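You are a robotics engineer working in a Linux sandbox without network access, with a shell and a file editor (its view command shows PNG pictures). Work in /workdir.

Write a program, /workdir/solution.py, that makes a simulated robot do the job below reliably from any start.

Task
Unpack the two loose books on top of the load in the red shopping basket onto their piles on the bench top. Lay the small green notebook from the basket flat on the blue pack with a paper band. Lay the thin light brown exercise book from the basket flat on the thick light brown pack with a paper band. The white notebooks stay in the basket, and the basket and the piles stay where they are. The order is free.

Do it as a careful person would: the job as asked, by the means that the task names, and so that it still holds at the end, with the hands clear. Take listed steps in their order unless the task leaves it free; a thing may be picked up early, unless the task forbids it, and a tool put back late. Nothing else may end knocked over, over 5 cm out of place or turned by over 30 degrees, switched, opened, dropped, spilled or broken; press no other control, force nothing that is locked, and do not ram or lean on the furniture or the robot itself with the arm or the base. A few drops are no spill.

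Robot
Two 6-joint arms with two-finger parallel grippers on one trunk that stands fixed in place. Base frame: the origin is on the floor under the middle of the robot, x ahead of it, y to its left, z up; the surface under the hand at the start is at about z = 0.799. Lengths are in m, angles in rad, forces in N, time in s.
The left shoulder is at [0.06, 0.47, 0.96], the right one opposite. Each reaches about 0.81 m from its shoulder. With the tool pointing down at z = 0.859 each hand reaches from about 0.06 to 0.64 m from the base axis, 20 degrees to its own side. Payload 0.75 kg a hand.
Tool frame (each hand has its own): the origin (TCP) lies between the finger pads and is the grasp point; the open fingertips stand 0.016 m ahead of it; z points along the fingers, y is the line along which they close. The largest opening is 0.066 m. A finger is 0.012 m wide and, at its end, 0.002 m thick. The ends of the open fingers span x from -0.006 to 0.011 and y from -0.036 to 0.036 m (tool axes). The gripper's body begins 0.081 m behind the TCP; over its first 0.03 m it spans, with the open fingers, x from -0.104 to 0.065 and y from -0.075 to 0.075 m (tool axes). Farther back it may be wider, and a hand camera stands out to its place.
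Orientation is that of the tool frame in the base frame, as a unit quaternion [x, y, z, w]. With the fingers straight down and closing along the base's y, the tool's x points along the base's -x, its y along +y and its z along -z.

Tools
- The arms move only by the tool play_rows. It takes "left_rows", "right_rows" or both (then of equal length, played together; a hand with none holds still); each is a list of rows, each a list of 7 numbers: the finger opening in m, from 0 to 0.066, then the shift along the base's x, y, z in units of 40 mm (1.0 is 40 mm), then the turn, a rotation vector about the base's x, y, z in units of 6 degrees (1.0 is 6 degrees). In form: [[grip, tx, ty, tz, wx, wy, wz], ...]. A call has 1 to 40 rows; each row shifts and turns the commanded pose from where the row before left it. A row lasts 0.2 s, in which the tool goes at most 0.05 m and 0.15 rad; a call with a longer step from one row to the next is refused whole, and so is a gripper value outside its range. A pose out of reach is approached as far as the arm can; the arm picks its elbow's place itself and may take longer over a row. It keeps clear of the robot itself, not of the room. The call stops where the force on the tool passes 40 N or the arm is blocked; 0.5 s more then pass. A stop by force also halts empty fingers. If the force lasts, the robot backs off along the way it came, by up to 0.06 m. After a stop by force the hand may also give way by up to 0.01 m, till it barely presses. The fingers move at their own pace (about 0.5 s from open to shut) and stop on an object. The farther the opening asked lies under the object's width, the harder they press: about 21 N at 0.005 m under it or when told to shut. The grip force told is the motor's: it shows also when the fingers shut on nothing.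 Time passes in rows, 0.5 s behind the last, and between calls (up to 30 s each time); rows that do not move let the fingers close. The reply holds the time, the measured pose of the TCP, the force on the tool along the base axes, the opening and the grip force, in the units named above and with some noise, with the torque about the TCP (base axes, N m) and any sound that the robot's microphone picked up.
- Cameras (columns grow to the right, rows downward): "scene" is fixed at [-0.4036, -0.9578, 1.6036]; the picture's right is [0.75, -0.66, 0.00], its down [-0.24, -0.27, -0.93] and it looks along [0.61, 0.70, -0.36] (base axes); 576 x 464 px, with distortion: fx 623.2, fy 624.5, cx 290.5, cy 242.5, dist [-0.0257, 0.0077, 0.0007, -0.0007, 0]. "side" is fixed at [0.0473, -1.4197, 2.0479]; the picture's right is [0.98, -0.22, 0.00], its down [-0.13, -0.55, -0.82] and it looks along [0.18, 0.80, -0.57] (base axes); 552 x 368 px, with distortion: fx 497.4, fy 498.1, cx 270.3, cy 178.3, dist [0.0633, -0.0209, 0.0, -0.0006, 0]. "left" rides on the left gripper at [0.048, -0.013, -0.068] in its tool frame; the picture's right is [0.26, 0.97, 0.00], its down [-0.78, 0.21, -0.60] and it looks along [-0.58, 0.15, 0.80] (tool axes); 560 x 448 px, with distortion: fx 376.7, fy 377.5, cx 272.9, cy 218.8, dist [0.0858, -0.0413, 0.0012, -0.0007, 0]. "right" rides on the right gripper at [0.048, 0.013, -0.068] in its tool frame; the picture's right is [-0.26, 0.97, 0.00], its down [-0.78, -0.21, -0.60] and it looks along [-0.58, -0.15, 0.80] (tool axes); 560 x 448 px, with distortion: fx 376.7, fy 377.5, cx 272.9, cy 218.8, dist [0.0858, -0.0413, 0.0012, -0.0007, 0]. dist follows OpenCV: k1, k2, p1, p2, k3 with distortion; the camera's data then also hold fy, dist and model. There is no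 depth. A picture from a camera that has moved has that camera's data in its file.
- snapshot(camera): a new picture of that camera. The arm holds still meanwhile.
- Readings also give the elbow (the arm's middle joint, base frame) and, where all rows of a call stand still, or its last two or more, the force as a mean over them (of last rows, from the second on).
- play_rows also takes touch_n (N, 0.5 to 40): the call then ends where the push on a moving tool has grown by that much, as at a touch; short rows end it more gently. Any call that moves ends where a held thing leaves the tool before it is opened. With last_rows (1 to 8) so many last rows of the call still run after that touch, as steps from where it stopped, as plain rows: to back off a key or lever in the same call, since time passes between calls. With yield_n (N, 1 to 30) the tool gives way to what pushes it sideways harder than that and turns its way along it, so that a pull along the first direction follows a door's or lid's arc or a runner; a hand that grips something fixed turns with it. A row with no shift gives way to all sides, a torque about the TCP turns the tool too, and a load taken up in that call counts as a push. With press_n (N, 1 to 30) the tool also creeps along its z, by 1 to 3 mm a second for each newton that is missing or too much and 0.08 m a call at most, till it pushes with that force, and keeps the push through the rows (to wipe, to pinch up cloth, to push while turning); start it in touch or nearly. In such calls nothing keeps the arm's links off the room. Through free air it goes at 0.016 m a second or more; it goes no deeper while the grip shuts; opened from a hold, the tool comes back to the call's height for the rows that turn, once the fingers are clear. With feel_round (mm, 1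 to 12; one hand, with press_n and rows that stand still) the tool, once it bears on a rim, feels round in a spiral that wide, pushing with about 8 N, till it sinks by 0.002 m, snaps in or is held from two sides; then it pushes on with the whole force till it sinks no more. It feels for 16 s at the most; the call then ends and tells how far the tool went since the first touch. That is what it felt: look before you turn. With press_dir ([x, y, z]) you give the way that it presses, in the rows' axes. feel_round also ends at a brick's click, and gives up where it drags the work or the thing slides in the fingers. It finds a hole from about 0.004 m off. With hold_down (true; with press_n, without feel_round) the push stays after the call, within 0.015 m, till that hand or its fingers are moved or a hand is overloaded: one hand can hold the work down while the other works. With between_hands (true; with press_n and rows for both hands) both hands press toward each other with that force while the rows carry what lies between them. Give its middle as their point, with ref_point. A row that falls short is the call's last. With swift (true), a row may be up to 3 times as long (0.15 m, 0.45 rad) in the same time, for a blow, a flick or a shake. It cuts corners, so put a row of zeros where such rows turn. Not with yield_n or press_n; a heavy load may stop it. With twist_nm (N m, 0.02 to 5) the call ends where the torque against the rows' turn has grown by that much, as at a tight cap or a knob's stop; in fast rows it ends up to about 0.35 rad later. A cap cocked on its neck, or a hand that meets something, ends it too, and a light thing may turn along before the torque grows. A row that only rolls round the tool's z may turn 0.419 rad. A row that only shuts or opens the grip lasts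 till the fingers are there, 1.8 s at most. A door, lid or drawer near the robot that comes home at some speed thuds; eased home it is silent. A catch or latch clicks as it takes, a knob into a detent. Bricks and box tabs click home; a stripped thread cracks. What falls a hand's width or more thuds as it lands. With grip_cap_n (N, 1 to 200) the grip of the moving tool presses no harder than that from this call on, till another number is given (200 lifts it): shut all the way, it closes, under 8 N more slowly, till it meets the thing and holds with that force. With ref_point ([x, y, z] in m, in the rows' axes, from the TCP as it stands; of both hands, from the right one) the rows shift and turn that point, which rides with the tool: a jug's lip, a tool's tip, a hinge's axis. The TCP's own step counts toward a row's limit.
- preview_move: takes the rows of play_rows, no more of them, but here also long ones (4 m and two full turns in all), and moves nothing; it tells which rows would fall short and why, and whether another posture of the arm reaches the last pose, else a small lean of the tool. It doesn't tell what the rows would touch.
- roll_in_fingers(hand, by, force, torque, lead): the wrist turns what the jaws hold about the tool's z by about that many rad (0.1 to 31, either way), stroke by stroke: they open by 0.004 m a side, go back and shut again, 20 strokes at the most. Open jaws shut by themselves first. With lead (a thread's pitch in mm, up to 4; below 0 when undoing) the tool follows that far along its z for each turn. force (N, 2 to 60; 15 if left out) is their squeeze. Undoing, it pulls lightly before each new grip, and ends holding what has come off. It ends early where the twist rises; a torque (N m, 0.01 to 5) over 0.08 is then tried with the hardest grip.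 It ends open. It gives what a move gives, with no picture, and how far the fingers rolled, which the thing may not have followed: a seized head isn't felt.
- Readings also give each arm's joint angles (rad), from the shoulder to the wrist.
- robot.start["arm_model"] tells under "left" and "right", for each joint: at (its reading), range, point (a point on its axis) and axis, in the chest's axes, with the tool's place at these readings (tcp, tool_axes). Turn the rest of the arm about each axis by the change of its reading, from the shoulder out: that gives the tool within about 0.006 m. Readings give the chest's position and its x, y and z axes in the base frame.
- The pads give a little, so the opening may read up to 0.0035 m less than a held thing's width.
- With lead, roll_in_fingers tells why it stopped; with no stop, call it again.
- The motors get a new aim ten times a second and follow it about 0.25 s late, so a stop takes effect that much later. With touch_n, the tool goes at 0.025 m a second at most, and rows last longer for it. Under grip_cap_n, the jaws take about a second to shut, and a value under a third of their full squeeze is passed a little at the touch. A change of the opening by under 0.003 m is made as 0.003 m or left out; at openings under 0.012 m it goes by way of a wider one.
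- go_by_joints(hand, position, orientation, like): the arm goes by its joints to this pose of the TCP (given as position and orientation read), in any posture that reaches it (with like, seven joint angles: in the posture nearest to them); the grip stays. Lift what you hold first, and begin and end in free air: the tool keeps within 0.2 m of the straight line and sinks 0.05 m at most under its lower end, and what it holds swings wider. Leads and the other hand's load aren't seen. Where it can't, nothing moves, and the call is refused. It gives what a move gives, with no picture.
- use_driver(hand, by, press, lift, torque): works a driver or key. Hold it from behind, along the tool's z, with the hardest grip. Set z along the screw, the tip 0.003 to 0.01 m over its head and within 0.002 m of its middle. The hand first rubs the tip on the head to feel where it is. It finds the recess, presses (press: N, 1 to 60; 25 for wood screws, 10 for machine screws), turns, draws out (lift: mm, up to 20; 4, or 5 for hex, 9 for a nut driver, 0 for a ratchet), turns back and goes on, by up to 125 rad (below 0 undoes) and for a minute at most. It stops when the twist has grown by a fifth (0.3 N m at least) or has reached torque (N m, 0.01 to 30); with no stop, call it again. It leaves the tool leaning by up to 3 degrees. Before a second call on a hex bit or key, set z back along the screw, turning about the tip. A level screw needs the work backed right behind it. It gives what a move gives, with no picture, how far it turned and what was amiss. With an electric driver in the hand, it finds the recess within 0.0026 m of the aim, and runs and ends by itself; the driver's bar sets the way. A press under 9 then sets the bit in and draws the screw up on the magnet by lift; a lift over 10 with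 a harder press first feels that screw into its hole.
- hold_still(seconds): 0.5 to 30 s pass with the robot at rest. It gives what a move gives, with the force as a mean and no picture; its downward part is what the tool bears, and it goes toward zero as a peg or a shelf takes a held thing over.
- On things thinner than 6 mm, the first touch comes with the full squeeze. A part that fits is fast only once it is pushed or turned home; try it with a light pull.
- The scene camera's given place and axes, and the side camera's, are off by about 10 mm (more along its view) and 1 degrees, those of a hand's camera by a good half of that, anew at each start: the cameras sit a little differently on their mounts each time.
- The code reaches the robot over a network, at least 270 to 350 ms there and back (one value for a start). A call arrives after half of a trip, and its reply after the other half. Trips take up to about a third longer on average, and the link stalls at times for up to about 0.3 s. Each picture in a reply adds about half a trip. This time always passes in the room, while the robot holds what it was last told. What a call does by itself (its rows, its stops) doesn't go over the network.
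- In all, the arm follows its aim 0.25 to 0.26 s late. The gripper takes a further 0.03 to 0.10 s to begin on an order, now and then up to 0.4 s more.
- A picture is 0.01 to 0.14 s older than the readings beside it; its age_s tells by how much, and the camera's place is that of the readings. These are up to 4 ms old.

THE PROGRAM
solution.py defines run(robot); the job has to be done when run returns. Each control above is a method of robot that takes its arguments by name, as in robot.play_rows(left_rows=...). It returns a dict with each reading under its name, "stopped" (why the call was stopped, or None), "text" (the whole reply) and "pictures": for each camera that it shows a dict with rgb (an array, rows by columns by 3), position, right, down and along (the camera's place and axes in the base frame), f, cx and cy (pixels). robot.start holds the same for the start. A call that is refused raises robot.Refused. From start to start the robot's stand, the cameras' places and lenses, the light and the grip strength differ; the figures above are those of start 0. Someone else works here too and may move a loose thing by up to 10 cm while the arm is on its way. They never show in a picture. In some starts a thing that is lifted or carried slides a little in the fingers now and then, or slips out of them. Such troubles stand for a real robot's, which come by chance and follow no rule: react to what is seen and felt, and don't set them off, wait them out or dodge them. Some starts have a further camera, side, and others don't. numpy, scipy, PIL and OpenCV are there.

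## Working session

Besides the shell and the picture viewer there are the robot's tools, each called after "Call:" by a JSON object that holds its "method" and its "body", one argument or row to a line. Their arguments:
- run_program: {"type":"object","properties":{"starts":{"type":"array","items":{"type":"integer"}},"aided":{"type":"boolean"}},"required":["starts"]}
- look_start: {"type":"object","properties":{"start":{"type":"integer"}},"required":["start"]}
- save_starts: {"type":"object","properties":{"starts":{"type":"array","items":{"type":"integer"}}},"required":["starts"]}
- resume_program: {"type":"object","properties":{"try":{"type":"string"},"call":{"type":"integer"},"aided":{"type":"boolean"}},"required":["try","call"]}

Start 0 reads:
t: 0.0
left_position: [0.3002, 0.4696, 1.1574]
left_orientation: [-0.001, 1.0, 0.001, -0.005]
left_contact_force: [0.2, 0.1, -0.4]
left_torque: [-0.01, 0.04, -0.03]
left_opening: 0.066
left_finger_force: 0.1
left_joint angles: [0.003, -0.337, 0.0, 1.587, -0.002, 1.899, 0.003]
left_elbow: [0.0173, 0.4699, 1.2632]
right_position: [0.3004, -0.4707, 1.1582]
right_orientation: [0.003, 1.0, -0.001, -0.003]
right_contact_force: [-0.1, 1.0, -0.1]
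right_torque: [-0.06, 0.06, -0.03]
right_opening: 0.066
right_finger_force: 0.1
right_joint angles: [-0.002, -0.337, 0.0, 1.585, -0.002, 1.901, 0.002]
right_elbow: [0.017, -0.4701, 1.263]
chest position: [-0.0, 0.0001, 0.9598]
chest axes: [[1.0, 0.0, 0.0], [0.0, 1.0, 0.0], [0.0, 0.0, 1.0]]
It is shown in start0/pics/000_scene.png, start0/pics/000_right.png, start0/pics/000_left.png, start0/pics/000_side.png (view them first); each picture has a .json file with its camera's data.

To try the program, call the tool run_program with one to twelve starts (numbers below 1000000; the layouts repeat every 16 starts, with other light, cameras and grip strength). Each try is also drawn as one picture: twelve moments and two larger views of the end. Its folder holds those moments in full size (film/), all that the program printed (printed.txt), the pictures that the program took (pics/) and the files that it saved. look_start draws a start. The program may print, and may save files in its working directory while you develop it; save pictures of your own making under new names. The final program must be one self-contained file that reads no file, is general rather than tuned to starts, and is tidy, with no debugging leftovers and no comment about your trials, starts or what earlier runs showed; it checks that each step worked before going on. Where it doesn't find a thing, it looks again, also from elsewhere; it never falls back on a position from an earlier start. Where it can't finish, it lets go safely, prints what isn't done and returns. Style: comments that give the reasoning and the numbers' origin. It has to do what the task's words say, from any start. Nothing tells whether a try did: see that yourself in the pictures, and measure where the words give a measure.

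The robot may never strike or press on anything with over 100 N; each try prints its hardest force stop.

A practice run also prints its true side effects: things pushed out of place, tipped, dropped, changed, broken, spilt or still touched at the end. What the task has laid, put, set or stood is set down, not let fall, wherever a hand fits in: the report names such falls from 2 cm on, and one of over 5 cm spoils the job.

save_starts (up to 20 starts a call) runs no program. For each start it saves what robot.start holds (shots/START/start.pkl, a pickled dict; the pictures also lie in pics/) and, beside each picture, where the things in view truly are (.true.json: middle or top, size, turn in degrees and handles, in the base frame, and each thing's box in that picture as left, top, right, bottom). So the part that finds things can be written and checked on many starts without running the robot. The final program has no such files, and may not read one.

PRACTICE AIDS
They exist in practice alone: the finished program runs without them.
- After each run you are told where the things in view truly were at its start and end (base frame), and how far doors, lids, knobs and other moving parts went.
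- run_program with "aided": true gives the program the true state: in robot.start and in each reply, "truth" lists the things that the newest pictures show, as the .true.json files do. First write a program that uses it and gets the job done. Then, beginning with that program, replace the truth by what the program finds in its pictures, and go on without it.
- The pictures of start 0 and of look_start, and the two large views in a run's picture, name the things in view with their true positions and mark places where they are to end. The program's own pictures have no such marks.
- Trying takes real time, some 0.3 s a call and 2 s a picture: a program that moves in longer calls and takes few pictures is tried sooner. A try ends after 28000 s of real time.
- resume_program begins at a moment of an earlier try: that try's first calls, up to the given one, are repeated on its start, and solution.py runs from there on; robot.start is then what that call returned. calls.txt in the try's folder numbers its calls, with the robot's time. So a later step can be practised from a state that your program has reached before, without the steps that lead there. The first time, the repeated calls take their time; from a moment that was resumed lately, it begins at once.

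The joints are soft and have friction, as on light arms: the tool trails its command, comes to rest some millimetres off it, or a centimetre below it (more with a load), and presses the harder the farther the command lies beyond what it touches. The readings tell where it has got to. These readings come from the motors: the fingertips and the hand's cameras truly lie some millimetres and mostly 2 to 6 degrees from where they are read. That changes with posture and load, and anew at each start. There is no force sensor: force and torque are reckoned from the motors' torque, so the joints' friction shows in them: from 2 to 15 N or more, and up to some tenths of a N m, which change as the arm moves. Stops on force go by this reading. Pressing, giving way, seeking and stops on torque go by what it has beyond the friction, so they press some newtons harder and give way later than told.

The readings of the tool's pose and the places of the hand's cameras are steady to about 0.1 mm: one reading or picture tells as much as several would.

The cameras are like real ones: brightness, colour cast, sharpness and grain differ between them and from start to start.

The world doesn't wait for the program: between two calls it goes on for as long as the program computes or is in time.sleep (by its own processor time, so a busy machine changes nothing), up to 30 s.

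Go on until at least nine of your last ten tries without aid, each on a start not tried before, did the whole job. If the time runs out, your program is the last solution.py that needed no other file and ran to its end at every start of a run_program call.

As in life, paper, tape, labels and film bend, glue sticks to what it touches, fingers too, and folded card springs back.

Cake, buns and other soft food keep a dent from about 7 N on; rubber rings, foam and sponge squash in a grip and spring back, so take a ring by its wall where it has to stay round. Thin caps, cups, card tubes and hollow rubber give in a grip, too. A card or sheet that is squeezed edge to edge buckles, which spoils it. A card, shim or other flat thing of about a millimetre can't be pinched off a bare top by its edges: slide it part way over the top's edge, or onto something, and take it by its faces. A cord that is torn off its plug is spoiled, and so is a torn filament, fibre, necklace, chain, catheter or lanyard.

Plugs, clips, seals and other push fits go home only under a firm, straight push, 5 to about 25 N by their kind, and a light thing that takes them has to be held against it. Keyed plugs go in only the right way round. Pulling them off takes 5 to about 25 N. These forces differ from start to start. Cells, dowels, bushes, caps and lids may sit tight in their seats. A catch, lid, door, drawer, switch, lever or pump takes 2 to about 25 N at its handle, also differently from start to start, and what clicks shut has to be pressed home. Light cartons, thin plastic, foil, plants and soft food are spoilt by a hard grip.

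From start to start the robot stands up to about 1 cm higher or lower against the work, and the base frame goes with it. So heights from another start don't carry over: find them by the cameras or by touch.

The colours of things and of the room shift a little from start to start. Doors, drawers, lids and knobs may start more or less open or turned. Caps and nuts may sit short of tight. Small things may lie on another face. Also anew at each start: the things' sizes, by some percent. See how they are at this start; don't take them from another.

```bash
cd /workdir; ls -laR . | head -50; cat start0/pics/*.json; nproc; python3 -c "import cv2, scipy, numpy; print(cv2.__version__, scipy.__version__, numpy.__version__)"
```

```text
.:
total 16
drwxr-xr-x  4 agent agent 4096 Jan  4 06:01 .
drwxr-xr-x 22 root  root  4096 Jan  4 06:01 ..
drwxr-xr-x  2 agent agent 4096 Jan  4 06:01 pics
drwxr-xr-x  3 agent agent 4096 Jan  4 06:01 start0

./pics:
total 8
drwxr-xr-x 2 agent agent 4096 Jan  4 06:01 .
drwxr-xr-x 4 agent agent 4096 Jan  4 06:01 ..

./start0:
total 12
drwxr-xr-x 3 agent agent 4096 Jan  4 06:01 .
drwxr-xr-x 4 agent agent 4096 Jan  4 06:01 ..
drwxr-xr-x 2 agent agent 4096 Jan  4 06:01 pics

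./start0/pics:
total 1324
drwxr-xr-x 2 agent agent   4096 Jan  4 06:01 .
drwxr-xr-x 3 agent agent   4096 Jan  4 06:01 ..
-rw-r--r-- 1 agent agent    276 Jan  1  1970 000_left.json
-rw-r--r-- 1 agent agent 336340 Jan  1  1970 000_left.png
-rw-r--r-- 1 agent agent    279 Jan  1  1970 000_right.json
-rw-r--r-- 1 agent agent 299450 Jan  1  1970 000_right.png
-rw-r--r-- 1 agent agent    279 Jan  1  1970 000_scene.json
-rw-r--r-- 1 agent agent 398829 Jan  1  1970 000_scene.png
-rw-r--r-- 1 agent agent    275 Jan  1  1970 000_side.json
-rw-r--r-- 1 agent agent 282661 Jan  1  1970 000_side.png
{"position": [0.2533, 0.4568, 1.2254], "right": [-0.2571, 0.9664, 0.0038], "down": [0.7801, 0.2052, 0.591], "along": [0.5704, 0.1548, -0.8067], "f": 376.7, "cx": 272.9, "cy": 218.8, "fy": 377.5, "dist": [0.0858, -0.0413, 0.0012, -0.0007, 0], "model": "radial", "age_s": 0.013}{"position": [0.2541, -0.4578, 1.2253], "right": [0.2614, 0.9652, -0.0023], "down": [0.778, -0.2092, 0.5923], "along": [0.5713, -0.1566, -0.8057], "f": 376.7, "cx": 272.9, "cy": 218.8, "fy": 377.5, "dist": [0.0858, -0.0413, 0.0012, -0.0007, 0], "model": "radial", "age_s": 0.036}{"position": [-0.4036, -0.9578, 1.6036], "right": [0.7548, -0.6559, 0.0], "down": [-0.2383, -0.2743, -0.9317], "along": [0.6111, 0.7033, -0.3634], "f": 623.2, "cx": 290.5, "cy": 242.5, "fy": 624.5, "dist": [-0.0257, 0.0077, 0.0007, -0.0007, 0], "model": "radial", "age_s": 0.094}{"position": [0.0473, -1.4197, 2.0479], "right": [0.9752, -0.2212, 0.0], "down": [-0.1251, -0.5515, -0.8247], "along": [0.1824, 0.8043, -0.5655], "f": 497.4, "cx": 270.3, "cy": 178.3, "fy": 498.1, "dist": [0.0633, -0.0209, 0.0, -0.0006, 0], "model": "radial", "age_s": 0.093}2
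4.12.0 1.16.1 2.3.5
```

View /workdir/start0/pics/000_scene.png

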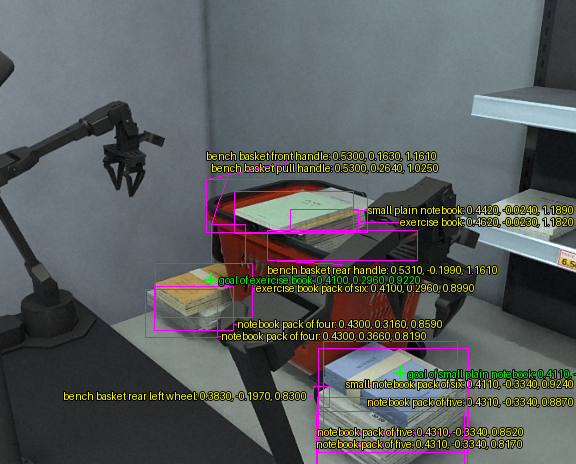

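View /workdir/start0/pics/000_right.png

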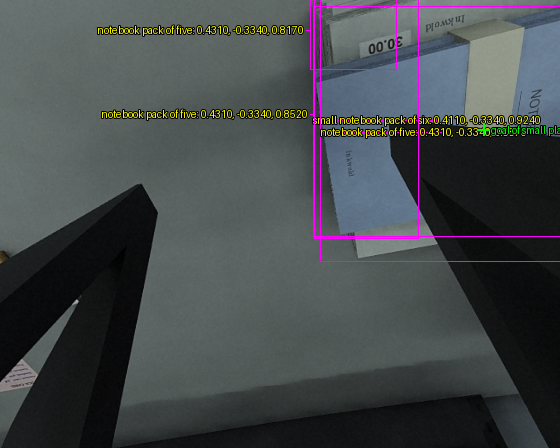

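View /workdir/start0/pics/000_left.png

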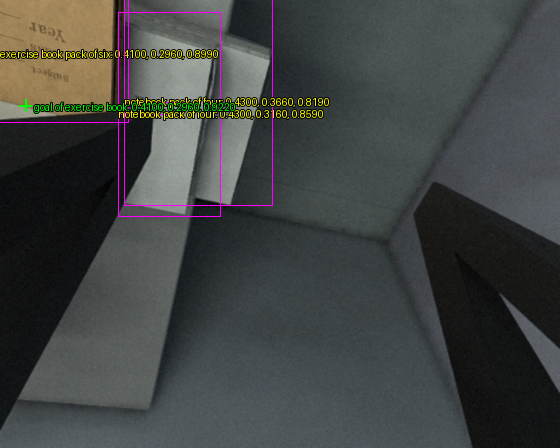

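View /workdir/start0/pics/000_side.png

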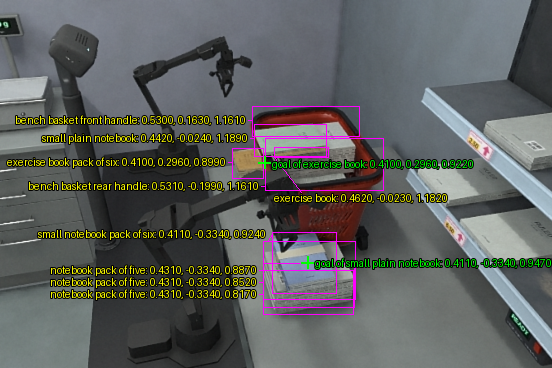

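Call:
{"method": "save_starts", "body": {
  "starts": [0,1,2,3,4,5,6,7,8,9,10,11,12,13,14,15]
}}

```text
shots/0: start.pkl, pics/000_scene.true.json, pics/000_right.true.json, pics/000_left.true.json, pics/000_side.true.json
shots/1: start.pkl, pics/000_scene.true.json, pics/000_right.true.json, pics/000_left.true.json, pics/000_side.true.json
shots/2: start.pkl, pics/000_scene.true.json, pics/000_right.true.json, pics/000_left.true.json, pics/000_side.true.json
shots/3: start.pkl, pics/000_scene.true.json, pics/000_right.true.json, pics/000_left.true.json, pics/000_side.true.json
shots/4: start.pkl, pics/000_scene.true.json, pics/000_right.true.json, pics/000_left.true.json, pics/000_side.true.json
shots/5: start.pkl, pics/000_scene.true.json, pics/000_right.true.json, pics/000_left.true.json, pics/000_side.true.json
shots/6: start.pkl, pics/000_scene.true.json, pics/000_right.true.json, pics/000_left.true.json, pics/000_side.true.json
shots/7: start.pkl, pics/000_scene.true.json, pics/000_right.true.json, pics/000_left.true.json, pics/000_side.true.json
shots/8: start.pkl, pics/000_scene.true.json, pics/000_right.true.json, pics/000_left.true.json, pics/000_side.true.json
shots/9: start.pkl, pics/000_scene.true.json, pics/000_right.true.json, pics/000_left.true.json, pics/000_side.true.json
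shots/10: start.pkl, pics/000_scene.true.json, pics/000_right.true.json, pics/000_left.true.json, pics/000_side.true.json
shots/11: start.pkl, pics/000_scene.true.json, pics/000_right.true.json, pics/000_left.true.json, pics/000_side.true.json
shots/12: start.pkl, pics/000_scene.true.json, pics/000_right.true.json, pics/000_left.true.json, pics/000_side.true.json
shots/13: start.pkl, pics/000_scene.true.json, pics/000_right.true.json, pics/000_left.true.json, pics/000_side.true.json
shots/14: start.pkl, pics/000_scene.true.json, pics/000_right.true.json, pics/000_left.true.json, pics/000_side.true.json
shots/15: start.pkl, pics/000_scene.true.json, pics/000_right.true.json, pics/000_left.true.json, pics/000_side.true.json
```

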